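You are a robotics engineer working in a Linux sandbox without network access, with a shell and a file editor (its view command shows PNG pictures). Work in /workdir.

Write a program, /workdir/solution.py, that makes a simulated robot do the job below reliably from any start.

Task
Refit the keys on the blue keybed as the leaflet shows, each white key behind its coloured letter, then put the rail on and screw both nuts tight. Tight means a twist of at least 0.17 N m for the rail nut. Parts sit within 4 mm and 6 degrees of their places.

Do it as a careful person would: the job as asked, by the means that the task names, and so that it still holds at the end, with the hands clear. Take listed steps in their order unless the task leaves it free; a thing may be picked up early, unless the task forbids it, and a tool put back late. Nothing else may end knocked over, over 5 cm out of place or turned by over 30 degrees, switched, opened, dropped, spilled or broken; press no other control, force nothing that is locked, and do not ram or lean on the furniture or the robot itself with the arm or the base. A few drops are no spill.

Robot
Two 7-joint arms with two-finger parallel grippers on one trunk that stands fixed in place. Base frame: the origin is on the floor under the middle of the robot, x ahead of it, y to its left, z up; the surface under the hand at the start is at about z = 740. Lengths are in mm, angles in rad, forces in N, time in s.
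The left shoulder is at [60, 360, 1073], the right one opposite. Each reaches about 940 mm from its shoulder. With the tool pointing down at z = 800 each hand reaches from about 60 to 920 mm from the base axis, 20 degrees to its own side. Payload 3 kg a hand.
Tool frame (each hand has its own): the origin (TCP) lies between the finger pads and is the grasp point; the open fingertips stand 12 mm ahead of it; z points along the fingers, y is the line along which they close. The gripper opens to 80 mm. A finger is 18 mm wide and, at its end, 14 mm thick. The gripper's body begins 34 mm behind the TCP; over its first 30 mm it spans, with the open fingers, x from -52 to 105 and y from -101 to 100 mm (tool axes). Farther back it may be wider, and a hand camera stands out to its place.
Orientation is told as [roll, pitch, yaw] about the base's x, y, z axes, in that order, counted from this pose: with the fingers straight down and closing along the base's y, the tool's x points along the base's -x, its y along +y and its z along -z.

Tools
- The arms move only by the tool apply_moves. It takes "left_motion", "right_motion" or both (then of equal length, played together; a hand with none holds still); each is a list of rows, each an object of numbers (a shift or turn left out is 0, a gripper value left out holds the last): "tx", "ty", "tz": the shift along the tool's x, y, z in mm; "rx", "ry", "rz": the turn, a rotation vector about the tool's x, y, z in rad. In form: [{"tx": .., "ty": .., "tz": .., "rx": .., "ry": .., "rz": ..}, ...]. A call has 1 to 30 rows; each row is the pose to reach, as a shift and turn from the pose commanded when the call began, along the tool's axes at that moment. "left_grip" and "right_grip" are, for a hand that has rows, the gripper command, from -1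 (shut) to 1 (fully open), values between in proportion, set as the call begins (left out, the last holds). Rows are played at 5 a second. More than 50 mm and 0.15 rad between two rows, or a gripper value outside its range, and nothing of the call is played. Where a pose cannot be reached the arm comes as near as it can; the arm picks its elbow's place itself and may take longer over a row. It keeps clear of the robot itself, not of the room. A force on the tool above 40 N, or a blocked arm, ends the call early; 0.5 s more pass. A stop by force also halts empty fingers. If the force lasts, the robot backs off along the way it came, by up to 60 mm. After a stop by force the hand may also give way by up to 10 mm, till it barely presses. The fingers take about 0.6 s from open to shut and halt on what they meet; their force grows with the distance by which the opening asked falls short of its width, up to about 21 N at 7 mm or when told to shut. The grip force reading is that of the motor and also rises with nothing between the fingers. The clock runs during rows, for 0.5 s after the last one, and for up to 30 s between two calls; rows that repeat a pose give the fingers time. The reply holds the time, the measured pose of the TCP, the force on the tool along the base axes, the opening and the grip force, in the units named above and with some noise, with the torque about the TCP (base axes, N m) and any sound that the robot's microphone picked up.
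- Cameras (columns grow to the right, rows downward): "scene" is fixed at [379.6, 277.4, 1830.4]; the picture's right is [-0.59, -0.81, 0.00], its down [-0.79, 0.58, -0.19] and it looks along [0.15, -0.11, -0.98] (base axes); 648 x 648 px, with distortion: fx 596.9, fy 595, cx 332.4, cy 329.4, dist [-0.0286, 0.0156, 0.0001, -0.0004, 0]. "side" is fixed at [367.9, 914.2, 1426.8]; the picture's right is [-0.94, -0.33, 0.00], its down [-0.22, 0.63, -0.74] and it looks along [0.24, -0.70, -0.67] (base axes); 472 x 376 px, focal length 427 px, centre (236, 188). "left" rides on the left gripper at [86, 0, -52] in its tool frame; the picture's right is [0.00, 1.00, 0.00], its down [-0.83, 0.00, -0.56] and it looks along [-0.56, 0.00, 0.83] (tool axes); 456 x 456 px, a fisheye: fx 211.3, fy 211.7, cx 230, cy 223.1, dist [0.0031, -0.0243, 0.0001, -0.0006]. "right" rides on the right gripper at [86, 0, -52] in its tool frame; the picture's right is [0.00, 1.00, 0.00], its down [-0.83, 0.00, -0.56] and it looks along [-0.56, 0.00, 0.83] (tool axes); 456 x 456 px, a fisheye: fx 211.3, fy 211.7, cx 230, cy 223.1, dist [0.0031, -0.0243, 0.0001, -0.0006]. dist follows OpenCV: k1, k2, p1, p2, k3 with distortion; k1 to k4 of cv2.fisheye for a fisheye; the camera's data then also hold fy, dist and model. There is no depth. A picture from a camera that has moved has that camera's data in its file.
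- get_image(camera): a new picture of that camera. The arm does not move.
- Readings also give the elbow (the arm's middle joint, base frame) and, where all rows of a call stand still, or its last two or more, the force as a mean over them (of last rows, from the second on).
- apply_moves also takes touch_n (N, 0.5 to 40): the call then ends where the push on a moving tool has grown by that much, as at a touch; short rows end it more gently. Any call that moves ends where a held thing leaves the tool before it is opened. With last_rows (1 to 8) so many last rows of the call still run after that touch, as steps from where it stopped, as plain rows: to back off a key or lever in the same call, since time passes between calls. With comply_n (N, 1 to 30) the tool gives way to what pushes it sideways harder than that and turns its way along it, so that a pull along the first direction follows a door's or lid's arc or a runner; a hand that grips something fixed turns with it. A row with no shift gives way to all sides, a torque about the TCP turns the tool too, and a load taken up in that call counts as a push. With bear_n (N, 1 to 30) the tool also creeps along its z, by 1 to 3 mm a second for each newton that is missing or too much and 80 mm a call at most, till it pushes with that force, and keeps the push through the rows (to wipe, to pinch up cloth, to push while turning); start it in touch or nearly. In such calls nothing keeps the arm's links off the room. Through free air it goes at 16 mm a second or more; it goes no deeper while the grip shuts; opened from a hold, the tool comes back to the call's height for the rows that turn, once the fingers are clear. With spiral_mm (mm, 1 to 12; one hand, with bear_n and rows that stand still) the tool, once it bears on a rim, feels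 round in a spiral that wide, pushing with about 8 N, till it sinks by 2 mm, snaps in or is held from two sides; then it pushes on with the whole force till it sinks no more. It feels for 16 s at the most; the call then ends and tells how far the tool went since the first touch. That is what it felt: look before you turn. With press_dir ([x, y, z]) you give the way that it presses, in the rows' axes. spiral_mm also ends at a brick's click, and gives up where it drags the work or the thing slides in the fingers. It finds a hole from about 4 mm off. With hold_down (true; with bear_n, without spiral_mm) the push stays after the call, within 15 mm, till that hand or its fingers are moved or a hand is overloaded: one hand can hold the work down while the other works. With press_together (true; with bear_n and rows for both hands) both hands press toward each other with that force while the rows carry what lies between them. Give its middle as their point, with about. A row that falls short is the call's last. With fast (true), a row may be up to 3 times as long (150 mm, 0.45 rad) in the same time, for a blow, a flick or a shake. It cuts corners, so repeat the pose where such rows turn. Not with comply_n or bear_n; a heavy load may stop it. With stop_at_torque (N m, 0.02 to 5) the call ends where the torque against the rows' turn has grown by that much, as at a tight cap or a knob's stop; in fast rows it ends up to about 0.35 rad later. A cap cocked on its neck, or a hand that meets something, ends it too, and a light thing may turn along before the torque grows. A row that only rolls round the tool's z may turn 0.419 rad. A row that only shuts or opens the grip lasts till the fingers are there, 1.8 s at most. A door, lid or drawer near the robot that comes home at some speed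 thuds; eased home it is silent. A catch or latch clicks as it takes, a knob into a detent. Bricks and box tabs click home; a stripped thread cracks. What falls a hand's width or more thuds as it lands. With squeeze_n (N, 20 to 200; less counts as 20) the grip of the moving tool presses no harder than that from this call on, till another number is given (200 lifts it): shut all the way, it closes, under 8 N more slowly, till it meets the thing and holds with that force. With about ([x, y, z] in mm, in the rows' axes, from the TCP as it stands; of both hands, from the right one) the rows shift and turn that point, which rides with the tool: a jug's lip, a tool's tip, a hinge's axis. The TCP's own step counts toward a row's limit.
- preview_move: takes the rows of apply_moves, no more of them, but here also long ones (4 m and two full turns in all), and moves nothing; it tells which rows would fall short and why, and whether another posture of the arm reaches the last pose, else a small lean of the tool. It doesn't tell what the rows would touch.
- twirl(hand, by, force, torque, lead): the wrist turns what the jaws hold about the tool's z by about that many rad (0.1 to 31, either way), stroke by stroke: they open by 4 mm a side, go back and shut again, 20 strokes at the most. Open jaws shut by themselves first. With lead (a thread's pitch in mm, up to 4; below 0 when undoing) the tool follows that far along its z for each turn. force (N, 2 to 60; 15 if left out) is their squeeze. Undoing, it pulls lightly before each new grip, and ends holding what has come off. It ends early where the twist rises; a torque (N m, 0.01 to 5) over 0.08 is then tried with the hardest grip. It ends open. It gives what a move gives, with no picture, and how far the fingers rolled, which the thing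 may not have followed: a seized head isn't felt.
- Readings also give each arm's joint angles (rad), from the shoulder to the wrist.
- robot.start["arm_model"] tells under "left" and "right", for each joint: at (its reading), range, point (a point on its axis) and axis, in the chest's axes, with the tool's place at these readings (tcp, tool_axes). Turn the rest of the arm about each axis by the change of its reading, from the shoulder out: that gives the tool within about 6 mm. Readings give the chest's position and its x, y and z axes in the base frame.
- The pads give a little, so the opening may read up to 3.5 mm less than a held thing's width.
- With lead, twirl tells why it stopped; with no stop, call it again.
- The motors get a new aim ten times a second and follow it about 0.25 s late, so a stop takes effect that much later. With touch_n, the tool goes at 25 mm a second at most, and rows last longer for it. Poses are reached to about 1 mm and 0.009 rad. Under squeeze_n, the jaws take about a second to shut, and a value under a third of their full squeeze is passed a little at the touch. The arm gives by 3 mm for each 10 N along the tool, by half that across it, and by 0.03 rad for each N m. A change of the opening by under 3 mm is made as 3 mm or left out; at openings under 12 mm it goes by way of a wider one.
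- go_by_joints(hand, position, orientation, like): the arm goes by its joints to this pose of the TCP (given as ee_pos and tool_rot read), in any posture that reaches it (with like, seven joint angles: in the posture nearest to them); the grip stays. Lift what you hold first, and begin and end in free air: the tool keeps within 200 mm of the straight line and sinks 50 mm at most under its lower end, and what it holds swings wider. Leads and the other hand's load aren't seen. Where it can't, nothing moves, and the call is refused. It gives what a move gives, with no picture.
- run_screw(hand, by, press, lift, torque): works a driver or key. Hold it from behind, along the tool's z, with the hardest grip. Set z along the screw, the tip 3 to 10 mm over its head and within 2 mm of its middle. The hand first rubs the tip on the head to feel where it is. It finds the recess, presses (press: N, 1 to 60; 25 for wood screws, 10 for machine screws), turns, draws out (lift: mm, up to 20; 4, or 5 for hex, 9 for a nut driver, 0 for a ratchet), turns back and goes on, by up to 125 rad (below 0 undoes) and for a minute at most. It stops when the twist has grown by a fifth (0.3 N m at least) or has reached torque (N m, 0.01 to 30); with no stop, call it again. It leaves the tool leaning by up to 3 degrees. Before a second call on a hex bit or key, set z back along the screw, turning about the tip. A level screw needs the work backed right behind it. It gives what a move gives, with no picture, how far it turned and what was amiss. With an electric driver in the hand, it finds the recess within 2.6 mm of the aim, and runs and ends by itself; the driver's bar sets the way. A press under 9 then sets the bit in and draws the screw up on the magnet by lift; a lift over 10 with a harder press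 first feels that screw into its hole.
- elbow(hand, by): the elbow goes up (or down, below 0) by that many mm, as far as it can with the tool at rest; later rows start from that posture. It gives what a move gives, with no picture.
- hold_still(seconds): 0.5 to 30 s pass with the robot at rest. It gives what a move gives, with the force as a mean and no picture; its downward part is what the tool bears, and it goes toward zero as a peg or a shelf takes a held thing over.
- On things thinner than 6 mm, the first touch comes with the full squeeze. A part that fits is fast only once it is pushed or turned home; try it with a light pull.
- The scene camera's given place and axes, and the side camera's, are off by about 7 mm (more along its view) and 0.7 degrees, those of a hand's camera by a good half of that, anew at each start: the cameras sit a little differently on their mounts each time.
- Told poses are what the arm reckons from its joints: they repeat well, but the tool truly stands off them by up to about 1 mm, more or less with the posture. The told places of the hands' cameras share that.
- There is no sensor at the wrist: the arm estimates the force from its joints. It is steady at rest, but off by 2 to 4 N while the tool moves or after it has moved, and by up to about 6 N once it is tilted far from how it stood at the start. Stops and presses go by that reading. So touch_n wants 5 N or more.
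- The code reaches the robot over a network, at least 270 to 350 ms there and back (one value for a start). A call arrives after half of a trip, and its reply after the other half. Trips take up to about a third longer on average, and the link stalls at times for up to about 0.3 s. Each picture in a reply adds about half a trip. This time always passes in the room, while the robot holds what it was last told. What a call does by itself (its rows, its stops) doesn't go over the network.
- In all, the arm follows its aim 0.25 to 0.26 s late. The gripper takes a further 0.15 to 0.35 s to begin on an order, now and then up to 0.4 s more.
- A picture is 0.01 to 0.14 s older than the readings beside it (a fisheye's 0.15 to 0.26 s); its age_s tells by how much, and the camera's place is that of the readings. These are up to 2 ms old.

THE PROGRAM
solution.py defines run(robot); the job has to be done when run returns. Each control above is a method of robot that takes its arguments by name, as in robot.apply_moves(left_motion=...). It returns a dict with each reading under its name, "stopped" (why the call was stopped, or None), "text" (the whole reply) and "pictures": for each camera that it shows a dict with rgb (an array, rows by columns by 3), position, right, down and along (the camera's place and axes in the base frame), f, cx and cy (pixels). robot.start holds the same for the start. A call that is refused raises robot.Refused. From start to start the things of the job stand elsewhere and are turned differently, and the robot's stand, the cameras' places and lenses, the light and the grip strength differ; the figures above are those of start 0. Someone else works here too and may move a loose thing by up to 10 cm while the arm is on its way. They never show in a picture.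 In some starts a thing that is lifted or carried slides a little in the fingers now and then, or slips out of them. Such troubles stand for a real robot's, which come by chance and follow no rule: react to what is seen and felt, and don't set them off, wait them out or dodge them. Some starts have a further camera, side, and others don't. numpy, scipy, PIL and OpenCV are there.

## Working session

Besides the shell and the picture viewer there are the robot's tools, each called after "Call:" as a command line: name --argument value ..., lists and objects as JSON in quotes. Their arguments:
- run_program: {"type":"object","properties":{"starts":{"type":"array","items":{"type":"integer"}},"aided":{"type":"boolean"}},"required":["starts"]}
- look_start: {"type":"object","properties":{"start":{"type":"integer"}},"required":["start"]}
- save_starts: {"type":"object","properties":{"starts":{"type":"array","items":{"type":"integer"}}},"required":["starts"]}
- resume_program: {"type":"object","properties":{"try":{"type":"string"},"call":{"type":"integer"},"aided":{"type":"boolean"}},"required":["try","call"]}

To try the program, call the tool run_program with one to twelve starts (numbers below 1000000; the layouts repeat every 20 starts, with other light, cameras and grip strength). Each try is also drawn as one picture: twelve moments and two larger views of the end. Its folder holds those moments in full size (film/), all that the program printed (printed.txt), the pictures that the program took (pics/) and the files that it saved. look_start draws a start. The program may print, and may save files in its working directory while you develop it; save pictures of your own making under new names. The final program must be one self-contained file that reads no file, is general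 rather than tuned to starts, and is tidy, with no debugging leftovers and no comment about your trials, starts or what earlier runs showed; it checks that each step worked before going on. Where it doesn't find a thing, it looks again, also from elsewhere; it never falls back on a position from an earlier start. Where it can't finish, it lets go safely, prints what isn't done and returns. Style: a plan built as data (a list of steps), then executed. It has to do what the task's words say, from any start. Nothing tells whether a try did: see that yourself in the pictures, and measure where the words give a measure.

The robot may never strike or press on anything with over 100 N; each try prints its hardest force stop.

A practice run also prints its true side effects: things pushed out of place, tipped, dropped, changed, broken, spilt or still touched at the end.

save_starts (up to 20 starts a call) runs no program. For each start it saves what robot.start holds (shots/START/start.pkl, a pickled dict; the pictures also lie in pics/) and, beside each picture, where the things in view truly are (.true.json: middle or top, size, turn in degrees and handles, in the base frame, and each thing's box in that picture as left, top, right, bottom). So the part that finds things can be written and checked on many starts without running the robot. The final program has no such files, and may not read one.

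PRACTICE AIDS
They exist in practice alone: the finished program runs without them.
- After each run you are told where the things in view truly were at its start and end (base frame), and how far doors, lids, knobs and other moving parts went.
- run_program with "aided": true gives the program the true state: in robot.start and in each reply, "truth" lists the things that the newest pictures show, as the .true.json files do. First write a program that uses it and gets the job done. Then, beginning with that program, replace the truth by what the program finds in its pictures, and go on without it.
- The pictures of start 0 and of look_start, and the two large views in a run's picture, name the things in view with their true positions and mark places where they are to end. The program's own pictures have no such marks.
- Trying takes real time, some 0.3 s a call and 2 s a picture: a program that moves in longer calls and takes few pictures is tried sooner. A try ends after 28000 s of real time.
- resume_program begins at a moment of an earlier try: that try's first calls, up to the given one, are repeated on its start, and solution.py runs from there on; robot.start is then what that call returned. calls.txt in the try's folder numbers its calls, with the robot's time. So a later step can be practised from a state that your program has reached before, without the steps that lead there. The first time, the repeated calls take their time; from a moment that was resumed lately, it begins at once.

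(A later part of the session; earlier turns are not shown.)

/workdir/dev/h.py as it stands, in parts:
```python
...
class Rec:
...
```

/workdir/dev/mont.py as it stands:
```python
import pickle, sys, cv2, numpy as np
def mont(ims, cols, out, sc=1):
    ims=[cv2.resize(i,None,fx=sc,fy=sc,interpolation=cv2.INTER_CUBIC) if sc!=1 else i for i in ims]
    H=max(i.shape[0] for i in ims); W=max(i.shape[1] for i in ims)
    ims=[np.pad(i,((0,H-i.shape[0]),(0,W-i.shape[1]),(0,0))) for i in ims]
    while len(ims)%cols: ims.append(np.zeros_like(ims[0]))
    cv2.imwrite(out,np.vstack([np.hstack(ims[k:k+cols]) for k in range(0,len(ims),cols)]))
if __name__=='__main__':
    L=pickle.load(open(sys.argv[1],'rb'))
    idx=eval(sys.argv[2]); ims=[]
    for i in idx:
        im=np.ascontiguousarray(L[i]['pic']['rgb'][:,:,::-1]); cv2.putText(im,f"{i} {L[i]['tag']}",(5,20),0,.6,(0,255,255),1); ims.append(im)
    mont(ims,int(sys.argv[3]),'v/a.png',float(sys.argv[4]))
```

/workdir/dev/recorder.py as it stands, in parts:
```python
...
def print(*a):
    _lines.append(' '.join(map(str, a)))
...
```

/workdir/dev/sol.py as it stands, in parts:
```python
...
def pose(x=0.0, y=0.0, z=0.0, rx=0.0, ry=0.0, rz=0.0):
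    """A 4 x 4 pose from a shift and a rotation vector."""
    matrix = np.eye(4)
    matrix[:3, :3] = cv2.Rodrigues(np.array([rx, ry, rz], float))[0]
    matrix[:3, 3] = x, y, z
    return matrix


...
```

Call:
run_program --starts '[0,1,7,19,2,4,13,14]' --aided true

```text
start 0: the program ran to its end; ended at 636 s after 333 calls; force stops 0; side effects: none; picture: runs/011_start0/film.png
truly, at the start (base frame, mm): blue keybed middle [689.0, 141.0, 781.0], turned -94.0 degrees; red dot key middle [620.0, -127.0, 759.0], turned -90.0 degrees; black key middle [631.0, 516.0, 764.0], turned -91.0 degrees; orange dot key middle [604.0, 470.0, 759.0], turned -91.0 degrees; black key middle [646.0, -80.0, 764.0], turned -90.0 degrees; yellow dot key middle [600.0, 329.0, 759.0], turned -91.0 degrees; green dot key middle [620.0, -268.0, 759.0], turned -90.0 degrees; black key middle [627.0, 375.0, 764.0], turned -91.0 degrees; teal dot key middle [640.0, 581.0, 759.0], turned -90.0 degrees; black key middle [646.0, -221.0, 764.0], turned -90.0 degrees; blue dot key middle [643.0, -31.0, 759.0], turned 85.0 degrees; black key middle [780.0, -94.0, 764.0], turned 0.0 degrees; purple dot key middle [609.0, -168.0, 759.0], turned 88.0 degrees; pink dot key middle [603.0, 423.0, 759.0], turned -91.0 degrees; key rail middle [763.0, 442.0, 763.0], turned -91.0 degrees; rail nut middle [780.0, -210.0, 756.0], turned -90.0 degrees
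truly, at the end (base frame, mm): blue keybed middle [689.0, 141.0, 781.0], turned -94.0 degrees; red dot key middle [703.0, 223.0, 777.0], turned -94.0 degrees; black key middle [725.0, 184.0, 782.0], turned -94.0 degrees; orange dot key middle [701.0, 200.0, 777.0], turned -94.0 degrees; black key middle [727.0, 212.0, 782.0], turned -93.0 degrees; yellow dot key middle [700.0, 176.0, 777.0], turned -94.0 degrees; green dot key middle [697.0, 153.0, 777.0], turned -93.0 degrees; black key middle [722.0, 142.0, 782.0], turned -93.0 degrees; teal dot key middle [697.0, 129.0, 777.0], turned -93.0 degrees; black key middle [722.0, 116.0, 782.0], turned -93.0 degrees; blue dot key middle [695.0, 106.0, 777.0], turned -93.0 degrees; black key middle [712.0, 117.0, 813.0], turned -94.0 degrees; purple dot key middle [694.0, 82.0, 777.0], turned -93.0 degrees; pink dot key middle [692.0, 59.0, 777.0], turned -94.0 degrees; key rail middle [763.0, 442.0, 763.0], turned -91.0 degrees; rail nut middle [780.0, -210.0, 756.0], turned -90.0 degrees
fit the black key G sharp: the part is not between the fingers
fit the black key G sharp: the part does not sit on its seat
fit the black key G sharp: the part is not to be seen in the fingers
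fit the black key G sharp: the part is not to be seen in the fingers
fit the black key G sharp: the part is not between the fingers
fit the black key G sharp: the part is not to be seen in the fingers
Not done: fit the black key G sharp; fit the black key A sharp; put the rail on; put the left nut on; put the 
real 799 cpu 70

start 1: the program ran to its end; ended at 297 s after 110 calls; force stops 0; side effects: none; picture: runs/011_start1/film.png
truly, at the start (base frame, mm): blue keybed middle [749.0, 195.0, 781.0], turned -95.0 degrees; red dot key middle [670.0, -77.0, 759.0], turned -90.0 degrees; black key middle [671.0, 578.0, 764.0], turned -88.0 degrees; orange dot key middle [647.0, 531.0, 759.0], turned -88.0 degrees; black key middle [696.0, -30.0, 764.0], turned -90.0 degrees; yellow dot key middle [651.0, 390.0, 759.0], turned -88.0 degrees; green dot key middle [670.0, -218.0, 759.0], turned -90.0 degrees; black key middle [675.0, 437.0, 764.0], turned -88.0 degrees; teal dot key middle [644.0, 625.0, 759.0], turned -88.0 degrees; black key middle [696.0, -171.0, 764.0], turned -90.0 degrees; blue dot key middle [670.0, 17.0, 759.0], turned -90.0 degrees; black key middle [830.0, -44.0, 764.0], turned 0.0 degrees; purple dot key middle [670.0, -124.0, 759.0], turned -90.0 degrees; pink dot key middle [648.0, 484.0, 759.0], turned -88.0 degrees; key rail middle [807.0, 512.0, 763.0], turned -88.0 degrees; rail nut middle [830.0, -160.0, 756.0], turned -90.0 degrees
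truly, at the end (base frame, mm): blue keybed middle [726.0, 199.0, 781.0], turned -98.0 degrees; red dot key middle [744.0, 279.0, 777.0], turned -98.0 degrees; black key middle [671.0, 578.0, 764.0], turned -88.0 degrees; orange dot key middle [741.0, 256.0, 777.0], turned -98.0 degrees; black key middle [696.0, -30.0, 764.0], turned -90.0 degrees; yellow dot key middle [738.0, 232.0, 777.0], turned -98.0 degrees; green dot key middle [717.0, -200.0, 759.0], turned -90.0 degrees; black key middle [675.0, 437.0, 764.0], turned -88.0 degrees; teal dot key middle [644.0, 625.0, 759.0], turned -88.0 degrees; black key middle [696.0, -171.0, 764.0], turned -90.0 degrees; blue dot key middle [670.0, 17.0, 759.0], turned -90.0 degrees; black key middle [830.0, -44.0, 764.0], turned 0.0 degrees; purple dot key middle [670.0, -124.0, 759.0], turned -90.0 degrees; pink dot key middle [648.0, 484.0, 759.0], turned -88.0 degrees; key rail middle [807.0, 512.0, 763.0], turned -88.0 degrees; rail nut middle [830.0, -160.0, 756.0], turned -90.0 degrees
fit the white key F: the fingers met something beside the part
fit the white key F: the part cannot be reached
fit the white key F: the part cannot be reached
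fit the white key F: the part cannot be reached
fit the white key F: the part cannot be reached
fit the white key F: the part cannot be reached
Not done: fit the white key F; fit the white key G; fit the white key A; fit the white key B; fit the white ke
real 467 cpu 115

start 7: the program ran to its end; ended at 471 s after 246 calls; force stops 0; side effects: none; picture: runs/011_start7/film.png
truly, at the start (base frame, mm): blue keybed middle [587.0, 198.0, 781.0], turned 8.0 degrees; red dot key middle [510.0, -78.0, 759.0], turned -90.0 degrees; black key middle [529.0, 568.0, 764.0], turned -90.0 degrees; orange dot key middle [503.0, 521.0, 759.0], turned -90.0 degrees; black key middle [536.0, -31.0, 764.0], turned -90.0 degrees; yellow dot key middle [504.0, 380.0, 759.0], turned -90.0 degrees; green dot key middle [509.0, -219.0, 759.0], turned -90.0 degrees; black key middle [530.0, 427.0, 764.0], turned -90.0 degrees; teal dot key middle [503.0, 615.0, 759.0], turned -90.0 degrees; black key middle [536.0, -172.0, 764.0], turned -90.0 degrees; blue dot key middle [510.0, 16.0, 759.0], turned -90.0 degrees; black key middle [670.0, -46.0, 764.0], turned 0.0 degrees; purple dot key middle [510.0, -125.0, 759.0], turned -90.0 degrees; pink dot key middle [503.0, 474.0, 759.0], turned -90.0 degrees; key rail middle [663.0, 498.0, 763.0], turned -90.0 degrees; rail nut middle [670.0, -162.0, 756.0], turned -90.0 degrees
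truly, at the end (base frame, mm): blue keybed middle [540.0, 202.0, 781.0], turned 6.0 degrees; red dot key middle [457.0, 200.0, 777.0], turned 6.0 degrees; black key middle [529.0, 568.0, 764.0], turned -90.0 degrees; orange dot key middle [481.0, 203.0, 777.0], turned 6.0 degrees; black key middle [464.0, 228.0, 782.0], turned 6.0 degrees; yellow dot key middle [504.0, 205.0, 777.0], turned 6.0 degrees; green dot key middle [528.0, 208.0, 777.0], turned 6.0 degrees; black key middle [530.0, 427.0, 764.0], turned -90.0 degrees; teal dot key middle [551.0, 210.0, 777.0], turned 6.0 degrees; black key middle [487.0, 259.0, 793.0], turned -157.0 degrees; blue dot key middle [574.0, 214.0, 777.0], turned 6.0 degrees; black key middle [504.0, 210.0, 815.0], turned 4.0 degrees; purple dot key middle [598.0, 216.0, 777.0], turned 6.0 degrees; pink dot key middle [621.0, 219.0, 777.0], turned 6.0 degrees; key rail middle [663.0, 498.0, 763.0], turned -90.0 degrees; rail nut middle [670.0, -162.0, 756.0], turned -90.0 degrees
fit the black key C sharp: the part does not sit on its seat
fit the black key C sharp: the part is not to be seen in the fingers
fit the black key C sharp: the part is not to be seen in the fingers
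fit the black key C sharp: the part slipped out of the fingers
fit the black key C sharp: the keybed is not where it was
fit the black key C sharp: the keybed is not where it was
Not done: fit the black key C sharp; fit the black key D sharp; fit the black key F sharp; fit the black key G
real 648 cpu 52

start 19: the program ran to its end; ended at 2743 s after 745 calls; force stops 0; side effects: tour tee was pushed out of place; picture: runs/011_start19/film.png
truly, at the start (base frame, mm): blue keybed middle [601.0, 149.0, 781.0], turned -97.0 degrees; red dot key middle [514.0, -130.0, 759.0], turned -91.0 degrees; black key middle [546.0, 520.0, 764.0], turned -90.0 degrees; orange dot key middle [520.0, 473.0, 759.0], turned -90.0 degrees; black key middle [540.0, -84.0, 764.0], turned -91.0 degrees; yellow dot key middle [520.0, 332.0, 759.0], turned -90.0 degrees; green dot key middle [500.0, -286.0, 759.0], turned -113.0 degrees; black key middle [546.0, 379.0, 764.0], turned -90.0 degrees; teal dot key middle [520.0, 567.0, 759.0], turned -90.0 degrees; black key middle [538.0, -225.0, 764.0], turned -91.0 degrees; blue dot key middle [515.0, -36.0, 759.0], turned -91.0 degrees; black key middle [674.0, -101.0, 764.0], turned -1.0 degrees; purple dot key middle [513.0, -177.0, 759.0], turned -91.0 degrees; pink dot key middle [520.0, 426.0, 759.0], turned -90.0 degrees; key rail middle [680.0, 450.0, 763.0], turned -90.0 degrees; rail nut middle [672.0, -217.0, 756.0], turned -91.0 degrees
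truly, at the end (base frame, mm): blue keybed middle [599.0, 141.0, 781.0], turned -105.0 degrees; red dot key middle [627.0, 219.0, 777.0], turned -105.0 degrees; black key middle [650.0, 203.0, 782.0], turned -105.0 degrees; orange dot key middle [622.0, 196.0, 777.0], turned -105.0 degrees; black key middle [633.0, 136.0, 782.0], turned -105.0 degrees; yellow dot key middle [616.0, 173.0, 777.0], turned -105.0 degrees; green dot key middle [610.0, 151.0, 777.0], turned -105.0 degrees; black key middle [643.0, 176.0, 782.0], turned -105.0 degrees; teal dot key middle [604.0, 128.0, 777.0], turned -105.0 degrees; black key middle [626.0, 110.0, 782.0], turned -105.0 degrees; blue dot key middle [598.0, 105.0, 777.0], turned -105.0 degrees; black key middle [619.0, 84.0, 782.0], turned -105.0 degrees; purple dot key middle [591.0, 83.0, 777.0], turned -105.0 degrees; pink dot key middle [585.0, 60.0, 777.0], turned -105.0 degrees; key rail middle [678.0, 120.0, 805.0], turned 75.0 degrees; rail nut middle [707.0, 224.0, 818.0], turned 59.0 degrees
fit the black key G sharp: the part is not to be seen in the fingers
screw the left nut tight: the nut does not come tight
screw the left nut tight: the nut does not come tight
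screw the left nut tight: the nut does not come tight
screw the left nut tight: the nut does not come tight
screw the left nut tight: the nut does not come tight
screw the left nut tight: the nut does not come tight
Not done: screw the left nut tight; screw the right nut tight
real 4017 cpu 85

start 2: the program ran to its end; ended at 274 s after 51 calls; force stops 0; side effects: none; picture: runs/011_start2/film.png
truly, at the start (base frame, mm): blue keybed middle [651.0, 1.0, 781.0], turned -96.0 degrees; red dot key middle [570.0, -277.0, 759.0], turned -90.0 degrees; black key middle [596.0, 370.0, 764.0], turned -90.0 degrees; orange dot key middle [570.0, 323.0, 759.0], turned -90.0 degrees; black key middle [596.0, -230.0, 764.0], turned -90.0 degrees; yellow dot key middle [570.0, 182.0, 759.0], turned -90.0 degrees; green dot key middle [571.0, -420.0, 759.0], turned 83.0 degrees; black key middle [596.0, 229.0, 764.0], turned -90.0 degrees; teal dot key middle [570.0, 417.0, 759.0], turned -90.0 degrees; black key middle [596.0, -371.0, 764.0], turned -90.0 degrees; blue dot key middle [570.0, -183.0, 759.0], turned -90.0 degrees; black key middle [730.0, -244.0, 764.0], turned 0.0 degrees; purple dot key middle [570.0, -324.0, 759.0], turned -90.0 degrees; pink dot key middle [570.0, 276.0, 759.0], turned -90.0 degrees; key rail middle [730.0, 300.0, 763.0], turned -90.0 degrees; rail nut middle [730.0, -360.0, 756.0], turned -90.0 degrees
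truly, at the end (base frame, mm): blue keybed middle [651.0, 1.0, 781.0], turned -96.0 degrees; red dot key middle [592.0, -256.0, 759.0], turned -91.0 degrees; black key middle [596.0, 370.0, 764.0], turned -90.0 degrees; orange dot key middle [570.0, 323.0, 759.0], turned -90.0 degrees; black key middle [596.0, -230.0, 764.0], turned -90.0 degrees; yellow dot key middle [570.0, 182.0, 759.0], turned -90.0 degrees; green dot key middle [571.0, -420.0, 759.0], turned 83.0 degrees; black key middle [596.0, 229.0, 764.0], turned -90.0 degrees; teal dot key middle [570.0, 417.0, 759.0], turned -90.0 degrees; black key middle [596.0, -371.0, 764.0], turned -90.0 degrees; blue dot key middle [570.0, -183.0, 759.0], turned -90.0 degrees; black key middle [730.0, -244.0, 764.0], turned 0.0 degrees; purple dot key middle [570.0, -324.0, 759.0], turned -90.0 degrees; pink dot key middle [570.0, 276.0, 759.0], turned -90.0 degrees; key rail middle [730.0, 300.0, 763.0], turned -90.0 degrees; rail nut middle [730.0, -360.0, 756.0], turned -90.0 degrees
fit the white key C: the fingers met something beside the part
fit the white key C: the part cannot be reached
fit the white key C: the part cannot be reached
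fit the white key C: the part cannot be reached
fit the white key C: the part cannot be reached
fit the white key C: the part cannot be reached
Not done: fit the white key C; fit the white key D; fit the white key E; fit the white key F; fit the white ke
real 717 cpu 465

start 4: the program ran to its end; ended at 487 s after 235 calls; force stops 0; side effects: none; picture: runs/011_start4/film.png
truly, at the start (base frame, mm): blue keybed middle [748.0, -14.0, 781.0], turned -92.0 degrees; red dot key middle [670.0, -277.0, 759.0], turned -90.0 degrees; black key middle [671.0, 379.0, 764.0], turned -87.0 degrees; orange dot key middle [647.0, 331.0, 759.0], turned -87.0 degrees; black key middle [696.0, -230.0, 764.0], turned -90.0 degrees; yellow dot key middle [653.0, 190.0, 759.0], turned -87.0 degrees; green dot key middle [670.0, -417.0, 759.0], turned -90.0 degrees; black key middle [677.0, 238.0, 764.0], turned -87.0 degrees; teal dot key middle [643.0, 425.0, 759.0], turned -87.0 degrees; black key middle [696.0, -371.0, 764.0], turned -90.0 degrees; blue dot key middle [670.0, -183.0, 759.0], turned -90.0 degrees; black key middle [830.0, -244.0, 764.0], turned 0.0 degrees; purple dot key middle [670.0, -324.0, 759.0], turned -90.0 degrees; pink dot key middle [649.0, 284.0, 759.0], turned -87.0 degrees; key rail middle [808.0, 314.0, 763.0], turned -87.0 degrees; rail nut middle [830.0, -360.0, 756.0], turned -90.0 degrees
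truly, at the end (base frame, mm): blue keybed middle [798.0, -96.0, 781.0], turned -93.0 degrees; red dot key middle [809.0, -14.0, 777.0], turned -93.0 degrees; black key middle [671.0, 379.0, 764.0], turned -87.0 degrees; orange dot key middle [810.0, -40.0, 791.0], turned -90.0 degrees; black key middle [715.0, -301.0, 764.0], turned -87.0 degrees; yellow dot key middle [808.0, -61.0, 777.0], turned -93.0 degrees; green dot key middle [805.0, -85.0, 777.0], turned -93.0 degrees; black key middle [677.0, 238.0, 764.0], turned -87.0 degrees; teal dot key middle [692.0, 146.0, 749.0], turned -180.0 degrees; black key middle [721.0, -440.0, 764.0], turned -88.0 degrees; blue dot key middle [687.0, -255.0, 759.0], turned -87.0 degrees; black key middle [848.0, -307.0, 764.0], turned 3.0 degrees; purple dot key middle [693.0, -395.0, 759.0], turned -88.0 degrees; pink dot key middle [649.0, 284.0, 759.0], turned -87.0 degrees; key rail middle [808.0, 314.0, 763.0], turned -87.0 degrees; rail nut middle [855.0, -424.0, 756.0], turned -87.0 degrees
fit the white key E: the fingers met something beside the part
fit the white key G: the keybed is not where it was
fit the white key G: the keybed is not where it was
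fit the white key G: the part slipped out of the fingers
fit the white key G: the part is not to be seen
fit the white key G: the left arm cannot reach its aim
fit the white key G: the left arm cannot reach its aim
Not done: fit the white key G; fit the white key A; fit the white key B; fit the white key high C; fit the bla
real 660 cpu 67

start 13: the program ran to its end; ended at 849 s after 433 calls; force stops 0; side effects: none; picture: runs/011_start13/film.png
truly, at the start (base frame, mm): blue keybed middle [738.0, 111.0, 781.0], turned -93.0 degrees; red dot key middle [672.0, -179.0, 759.0], turned -92.0 degrees; black key middle [696.0, 470.0, 764.0], turned -90.0 degrees; orange dot key middle [670.0, 423.0, 759.0], turned -90.0 degrees; black key middle [701.0, -134.0, 764.0], turned -92.0 degrees; yellow dot key middle [670.0, 282.0, 759.0], turned -90.0 degrees; green dot key middle [666.0, -320.0, 759.0], turned -92.0 degrees; black key middle [696.0, 329.0, 764.0], turned -90.0 degrees; teal dot key middle [704.0, 532.0, 759.0], turned -87.0 degrees; black key middle [694.0, -274.0, 764.0], turned -92.0 degrees; blue dot key middle [677.0, -85.0, 759.0], turned -92.0 degrees; black key middle [834.0, -154.0, 764.0], turned -2.0 degrees; purple dot key middle [670.0, -226.0, 759.0], turned -92.0 degrees; pink dot key middle [670.0, 376.0, 759.0], turned -90.0 degrees; key rail middle [830.0, 400.0, 763.0], turned -90.0 degrees; rail nut middle [829.0, -270.0, 756.0], turned -92.0 degrees
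truly, at the end (base frame, mm): blue keybed middle [693.0, 119.0, 781.0], turned -100.0 degrees; red dot key middle [714.0, 198.0, 777.0], turned -101.0 degrees; black key middle [740.0, 184.0, 782.0], turned -100.0 degrees; orange dot key middle [710.0, 175.0, 777.0], turned -101.0 degrees; black key middle [727.0, 116.0, 782.0], turned -100.0 degrees; yellow dot key middle [707.0, 152.0, 777.0], turned -101.0 degrees; green dot key middle [702.0, 129.0, 777.0], turned -101.0 degrees; black key middle [733.0, 156.0, 782.0], turned -100.0 degrees; teal dot key middle [697.0, 106.0, 777.0], turned -101.0 degrees; black key middle [722.0, 89.0, 782.0], turned -100.0 degrees; blue dot key middle [693.0, 82.0, 777.0], turned -100.0 degrees; black key middle [716.0, 63.0, 782.0], turned -100.0 degrees; purple dot key middle [690.0, 60.0, 777.0], turned -100.0 degrees; pink dot key middle [685.0, 36.0, 777.0], turned -100.0 degrees; key rail middle [774.0, 104.0, 805.0], turned 80.0 degrees; rail nut middle [829.0, -270.0, 756.0], turned -92.0 degrees
fit the black key A sharp: the part slipped out of the fingers
fit the black key A sharp: the part slipped out of the fingers
put the rail on: the part is not to be seen in the fingers
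put the rail on: the part does not sit on its seat
put the rail on: the part is not to be seen
put the rail on: the part is not to be seen
put the rail on: the part is not to be seen
put the rail on: the right arm cannot reach its aim
Not done: put the rail on; put the left nut on; put the right nut on; screw the left nut tight; screw the righ
real 1047 cpu 86

start 14: the program ran to its end; ended at 721 s after 437 calls; force stops 0; side effects: none; picture: runs/011_start14/film.png
truly, at the start (base frame, mm): blue keybed middle [704.0, 35.0, 781.0], turned -90.0 degrees; red dot key middle [598.0, -225.0, 759.0], turned -90.0 degrees; black key middle [643.0, 420.0, 764.0], turned -87.0 degrees; orange dot key middle [620.0, 371.0, 759.0], turned -87.0 degrees; black key middle [624.0, -178.0, 764.0], turned -90.0 degrees; yellow dot key middle [629.0, 230.0, 759.0], turned -87.0 degrees; green dot key middle [586.0, -372.0, 759.0], turned -75.0 degrees; black key middle [652.0, 279.0, 764.0], turned -87.0 degrees; teal dot key middle [614.0, 465.0, 759.0], turned -87.0 degrees; black key middle [625.0, -319.0, 764.0], turned -90.0 degrees; blue dot key middle [598.0, -131.0, 759.0], turned -90.0 degrees; black key middle [770.0, -202.0, 764.0], turned 91.0 degrees; purple dot key middle [599.0, -272.0, 759.0], turned -90.0 degrees; pink dot key middle [623.0, 324.0, 759.0], turned -87.0 degrees; key rail middle [781.0, 357.0, 763.0], turned -87.0 degrees; rail nut middle [759.0, -308.0, 756.0], turned -90.0 degrees
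truly, at the end (base frame, mm): blue keybed middle [707.0, -18.0, 781.0], turned -92.0 degrees; red dot key middle [716.0, 64.0, 777.0], turned -92.0 degrees; black key middle [735.0, 53.0, 813.0], turned -92.0 degrees; orange dot key middle [715.0, 40.0, 777.0], turned -92.0 degrees; black key middle [622.0, -209.0, 764.0], turned -92.0 degrees; yellow dot key middle [715.0, 17.0, 777.0], turned -92.0 degrees; green dot key middle [714.0, -6.0, 777.0], turned -92.0 degrees; black key middle [742.0, 54.0, 782.0], turned -92.0 degrees; teal dot key middle [714.0, -30.0, 777.0], turned -92.0 degrees; black key middle [618.0, -350.0, 764.0], turned -92.0 degrees; blue dot key middle [713.0, -53.0, 777.0], turned -92.0 degrees; black key middle [766.0, -238.0, 764.0], turned 89.0 degrees; purple dot key middle [712.0, -77.0, 777.0], turned -92.0 degrees; pink dot key middle [711.0, -100.0, 777.0], turned -92.0 degrees; key rail middle [781.0, 357.0, 763.0], turned -87.0 degrees; rail nut middle [751.0, -344.0, 756.0], turned -92.0 degrees
fit the black key C sharp: the part does not sit on its seat
fit the black key C sharp: the part does not go onto its pins
fit the black key C sharp: the part is not to be seen in the fingers
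fit the black key C sharp: the part does not go onto its pins
fit the black key C sharp: the part does not go onto its pins
fit the black key C sharp: the part does not go onto its pins
Not done: fit the black key C sharp; fit the black key D sharp; fit the black key F sharp; fit the black key G
real 1057 cpu 66
```

```bash
cd /workdir; cat > dev/lg.sh <<'E'
# usage: lg.sh run from-pattern [n]
sed -n "/$2/,\$p" /workdir/runs/$1/log.txt | grep -v "found False" | head -${3:-40} | sed -E 's/stopped in row ([0-9]+) \((left|right) hand\): /r\1 /; s/; the commanded pose[^[]*/ /; s/the force on the tool changed by as much as was asked/touch/; s/ +/ /g; s/\[ /[/g; s/-?0\.00?[0-9]? /0 /g' | cut -c1-150
E
bash dev/lg.sh 011_start4 "have the" 75
```

```text
have the keybed within reach 0 57
 pull left nut 38 left 19.9
 pulled [5.972 -29.078 -0.357 0 0 0.077]
fit the white key C 0 106
 pick right moved [0.36 -0.077 0.015 0. -0. -0.001] match 0.95 hold [4.7 -26. -23.5 0. 0. -1.57] spare 208
 between [-0.239 0.474 0.056 0 0 0. ] 0.91
 held [0.727 -0. 0.236 -0. 0 0.001] 0.89 bed [-0.196 -0.434 0.711 0 0. -0. ] 0.83
 down: rise 9.7 left -0.8 F [-1.2, 2.0, 0.7]
 seated True 0.95 [-0.081 -0.716 0.176 0 0 0.002] miss [0.3 0.9 0.7] bed 0.82
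fit the white key D 0 137
 pick left moved [0.234 0 0.223 -0. -0. -0. ] match 0.95 hold [0. 10. -23.5 0. 0. -1.57] spare 199
 between [-0.426 -0.174 0.115 0 0.022 -0. ] 0.95
 held [-0.536 1.488 -2.796 0 0 -0. ] 0.86 bed [-0.045 0.476 -0.12 0 0. 0.002] 0.72
 held [0.208 0.046 0.345 0. 0 -0.002] 0.83 bed [0 0.033 0.052 -0. 0. 0. ] 0.67
 down: rise 9.1 left 0 F [-0.3, -0.3, -0.1]
 seated True 0.95 [0.208 0.62 -0.218 0 0 0. ] miss [0.2 0.6 0.9] bed 0.77
fit the white key E 0 170
 pick left moved [0.262 -0.242 0.19 -0. 0 -0.001] match 0.95 hold [-4.7 10. -23.5 0. 0. -1.57] spare 170
 STOP left [664.4 184.7 781.2] r4 touch [-0.5, -2.2, 2.9]
fit the white key E: the fingers met something beside the part
fit the white key E 1 178
 look again [653.746 188.947 748.915]
 found True white [678. 207. 749.] 0.85 0.9
 pick left moved [-0.104 -0.355 -0.084 0 0 -0.001] match 0.95 hold [-4.7 10. -23.5 0. 0. -1.57] spare 153
 between [-0.033 0.321 0.148 0 0 -0.001] 0.95
 held [0.426 -0.323 -0.367 0 0 -0.003] 0.75 bed [-0.407 -0.092 -0.694 0 -0. 0.001] 0.69
 down: rise 9.8 left -0.4 F [-0.8, -1.8, 0.9]
 seated True 0.94 [-0.171 -0.081 0.185 0 0 -0.003] miss [0.4 0.2 0.8] bed 0.6
fit the white key F 0 212
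 pick right moved [-0.079 0.435 0.395 0 0 0.001] match 0.95 hold [5.04 10. -23.5 0. 0. -1.57] spare 177
 between [-0.432 0.263 -0.21 0 -0.023 -0.001] 0.93
 held [0.658 0 0 -0. 0 -0.001] 0.82 bed [-0.136 -0.282 0.479 -0. 0 -0.001] 0.6
 down: rise 9.8 left -0.2 F [0.3, 2.7, 1.5]
 seated True 0.95 [0.328 0.145 0.014 0 -0.012 -0.001] miss [0.4 0.2 0.8] bed 0.73
fit the white key G 0 244
 pick left moved [0.241 0 0.094 0 -0. 0. ] match 0.95 hold [1.68 -14. -23.5 0. 0. -1.57] spare 215
 between [-0.451 0.512 0.756 0 0.022 0. ] 0.95
fit the white key G: the keybed is not where it was
fit the white key G 1 266
 STOP left [629.3 426. 772.3] r4 touch [-2.6, -0.5, 1.2]
 pick left moved [0 -4.073 0.398 0 0 -0.007] match 0.95 hold [1.68 -14. -23.5 0. 0. -1.57] spare 215
 between [-0.154 0.499 -0.208 0 0 0. ] 0.95
fit the white key G: the keybed is not where it was
fit the white key G 2 294
 STOP left [669.3 207.1 854.3] r11 the held thing left the tool [0.8, -2.1, 0.3]
fit the white key G: the part slipped out of the fingers
fit the white key G 3 298
 look again [669.3 207.1 854.3]
 look again None
bed [798.5 -97.2 740. ] 0.64
 found True white [692. -395. 750.] 0.98 0.95
 found True white [687. -256. 749.] 0.93 0.92
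 found True nut [861. -481. 744.] 0.92 0.96
 found True black [714. -302. 750.] 0.86 1.0
 found True black [846. -308. 750.] 0.86 0.74
 found True black [719. -441. 750.] 0.84 1.0
fit the white key G: the part is not to be seen
fit the white key G 4 358
fit the white key G: the left arm cannot reach its aim
fit the white key G 5 431
fit the white key G: the left arm cannot reach its aim
Not done: fit the white key G; fit the white key A; fit the white key B; fit the white key high C; fit the black key C sharp; fit the black key D shar
```

View /workdir/runs/011_start4/film.png

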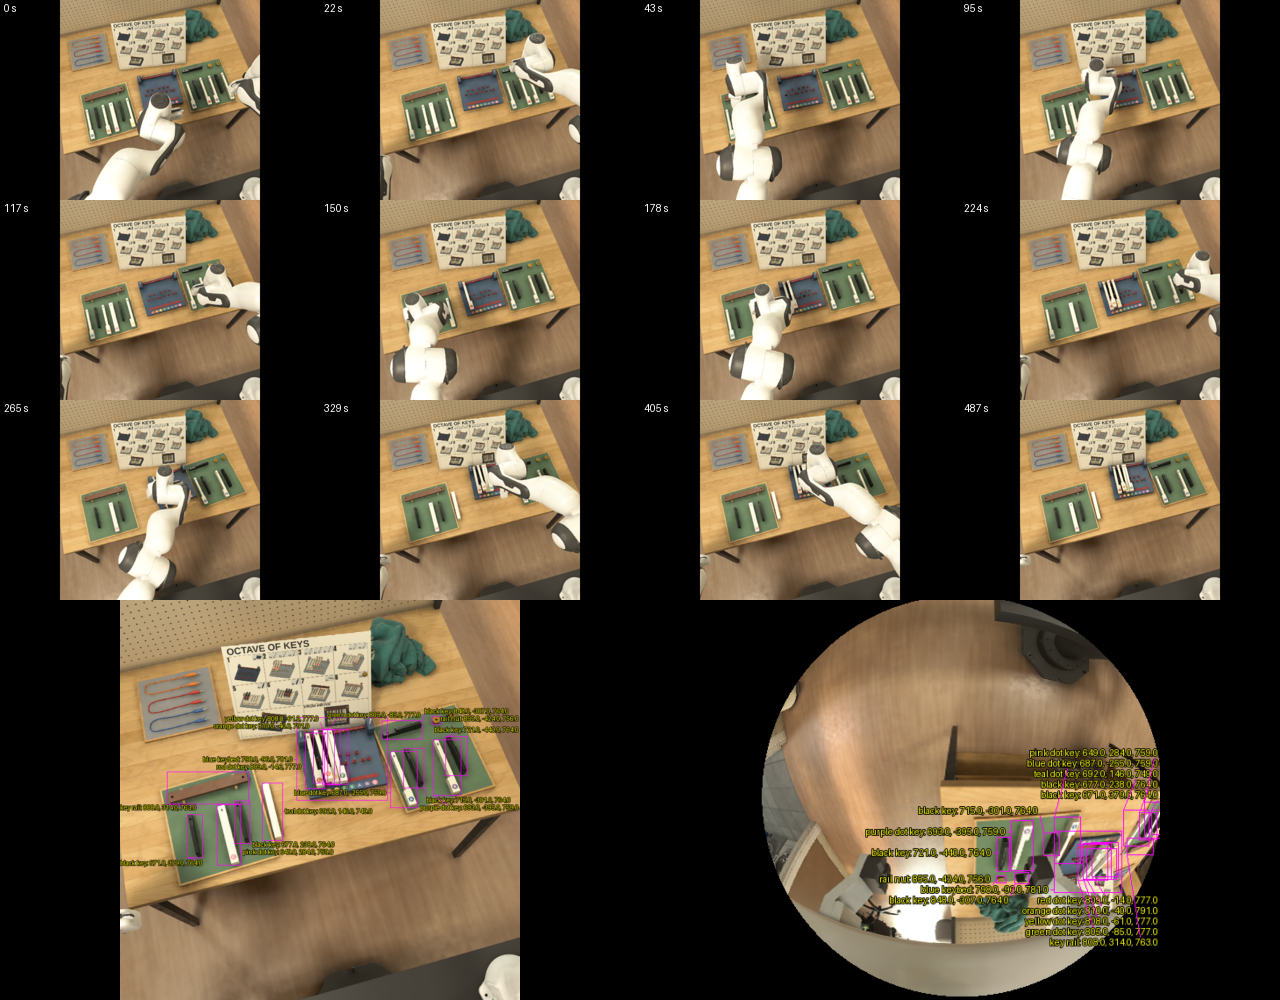

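```bash
cd /workdir/dev && cat > when.py <<'E'
from h import *
for run in sys.argv[1:]:
    r=Rec(run); last=None; print('==',run)
    for i,v in enumerate(r.log['views']):
        b=[t for t in v['truth'] or [] if 'keybed' in t['name']]
        if not b: continue
        p=np.r_[b[0]['centre'][:2],b[0]['yaw']]
        if last is not None and np.abs(p-last[0]).max()>1.5:
            w=r.log['views'][last[1]]
            print(i,round(v['clock']),v['step'],last[0],'->',p,'tool',None if w['tool'] is None else w['tool'][:3,3].round(),'->',None if v['tool'] is None else v['tool'][:3,3].round(),'open',v['opening'])
        last=p,i
E
python3 when.py 011_start{0,1,7,19,2,4,13,14} | cut -c1-190
```

```text
== 011_start0
== 011_start1Traceback (most recent call last):
  File "/workdir/dev/when.py", line 10, in <module>
    print(i,round(v['clock']),v['step'],last[0],'->',p,'tool',None if w['tool'] is None else w['tool'][:3,3].round(),'->',None if v['tool'] is None else v['tool'][:3,3].round(),'open',v['opening'])
            ~~~~~^^^^^^^^^^^^
TypeError: type NoneType doesn't define __round__ method
```

```bash
cd /workdir; wc -l src/*.py; ls runs
```

```text
   49 src/a_head.py
  198 src/b_shapes.py
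  281 src/c_vision.py
  118 src/d_bench.py
  189 src/e_arm.py
  434 src/f_job.py
 1269 total
002_start7
003_start19
004_start19
005_start19
006_start0
006_start1
006_start13
006_start14
006_start17
006_start7
007_start4
008_start6
009_start19
009_start6
010_start0
010_start1
010_start19
010_start7
011_start0
011_start1
011_start13
011_start14
011_start19
011_start2
011_start4
011_start7
```

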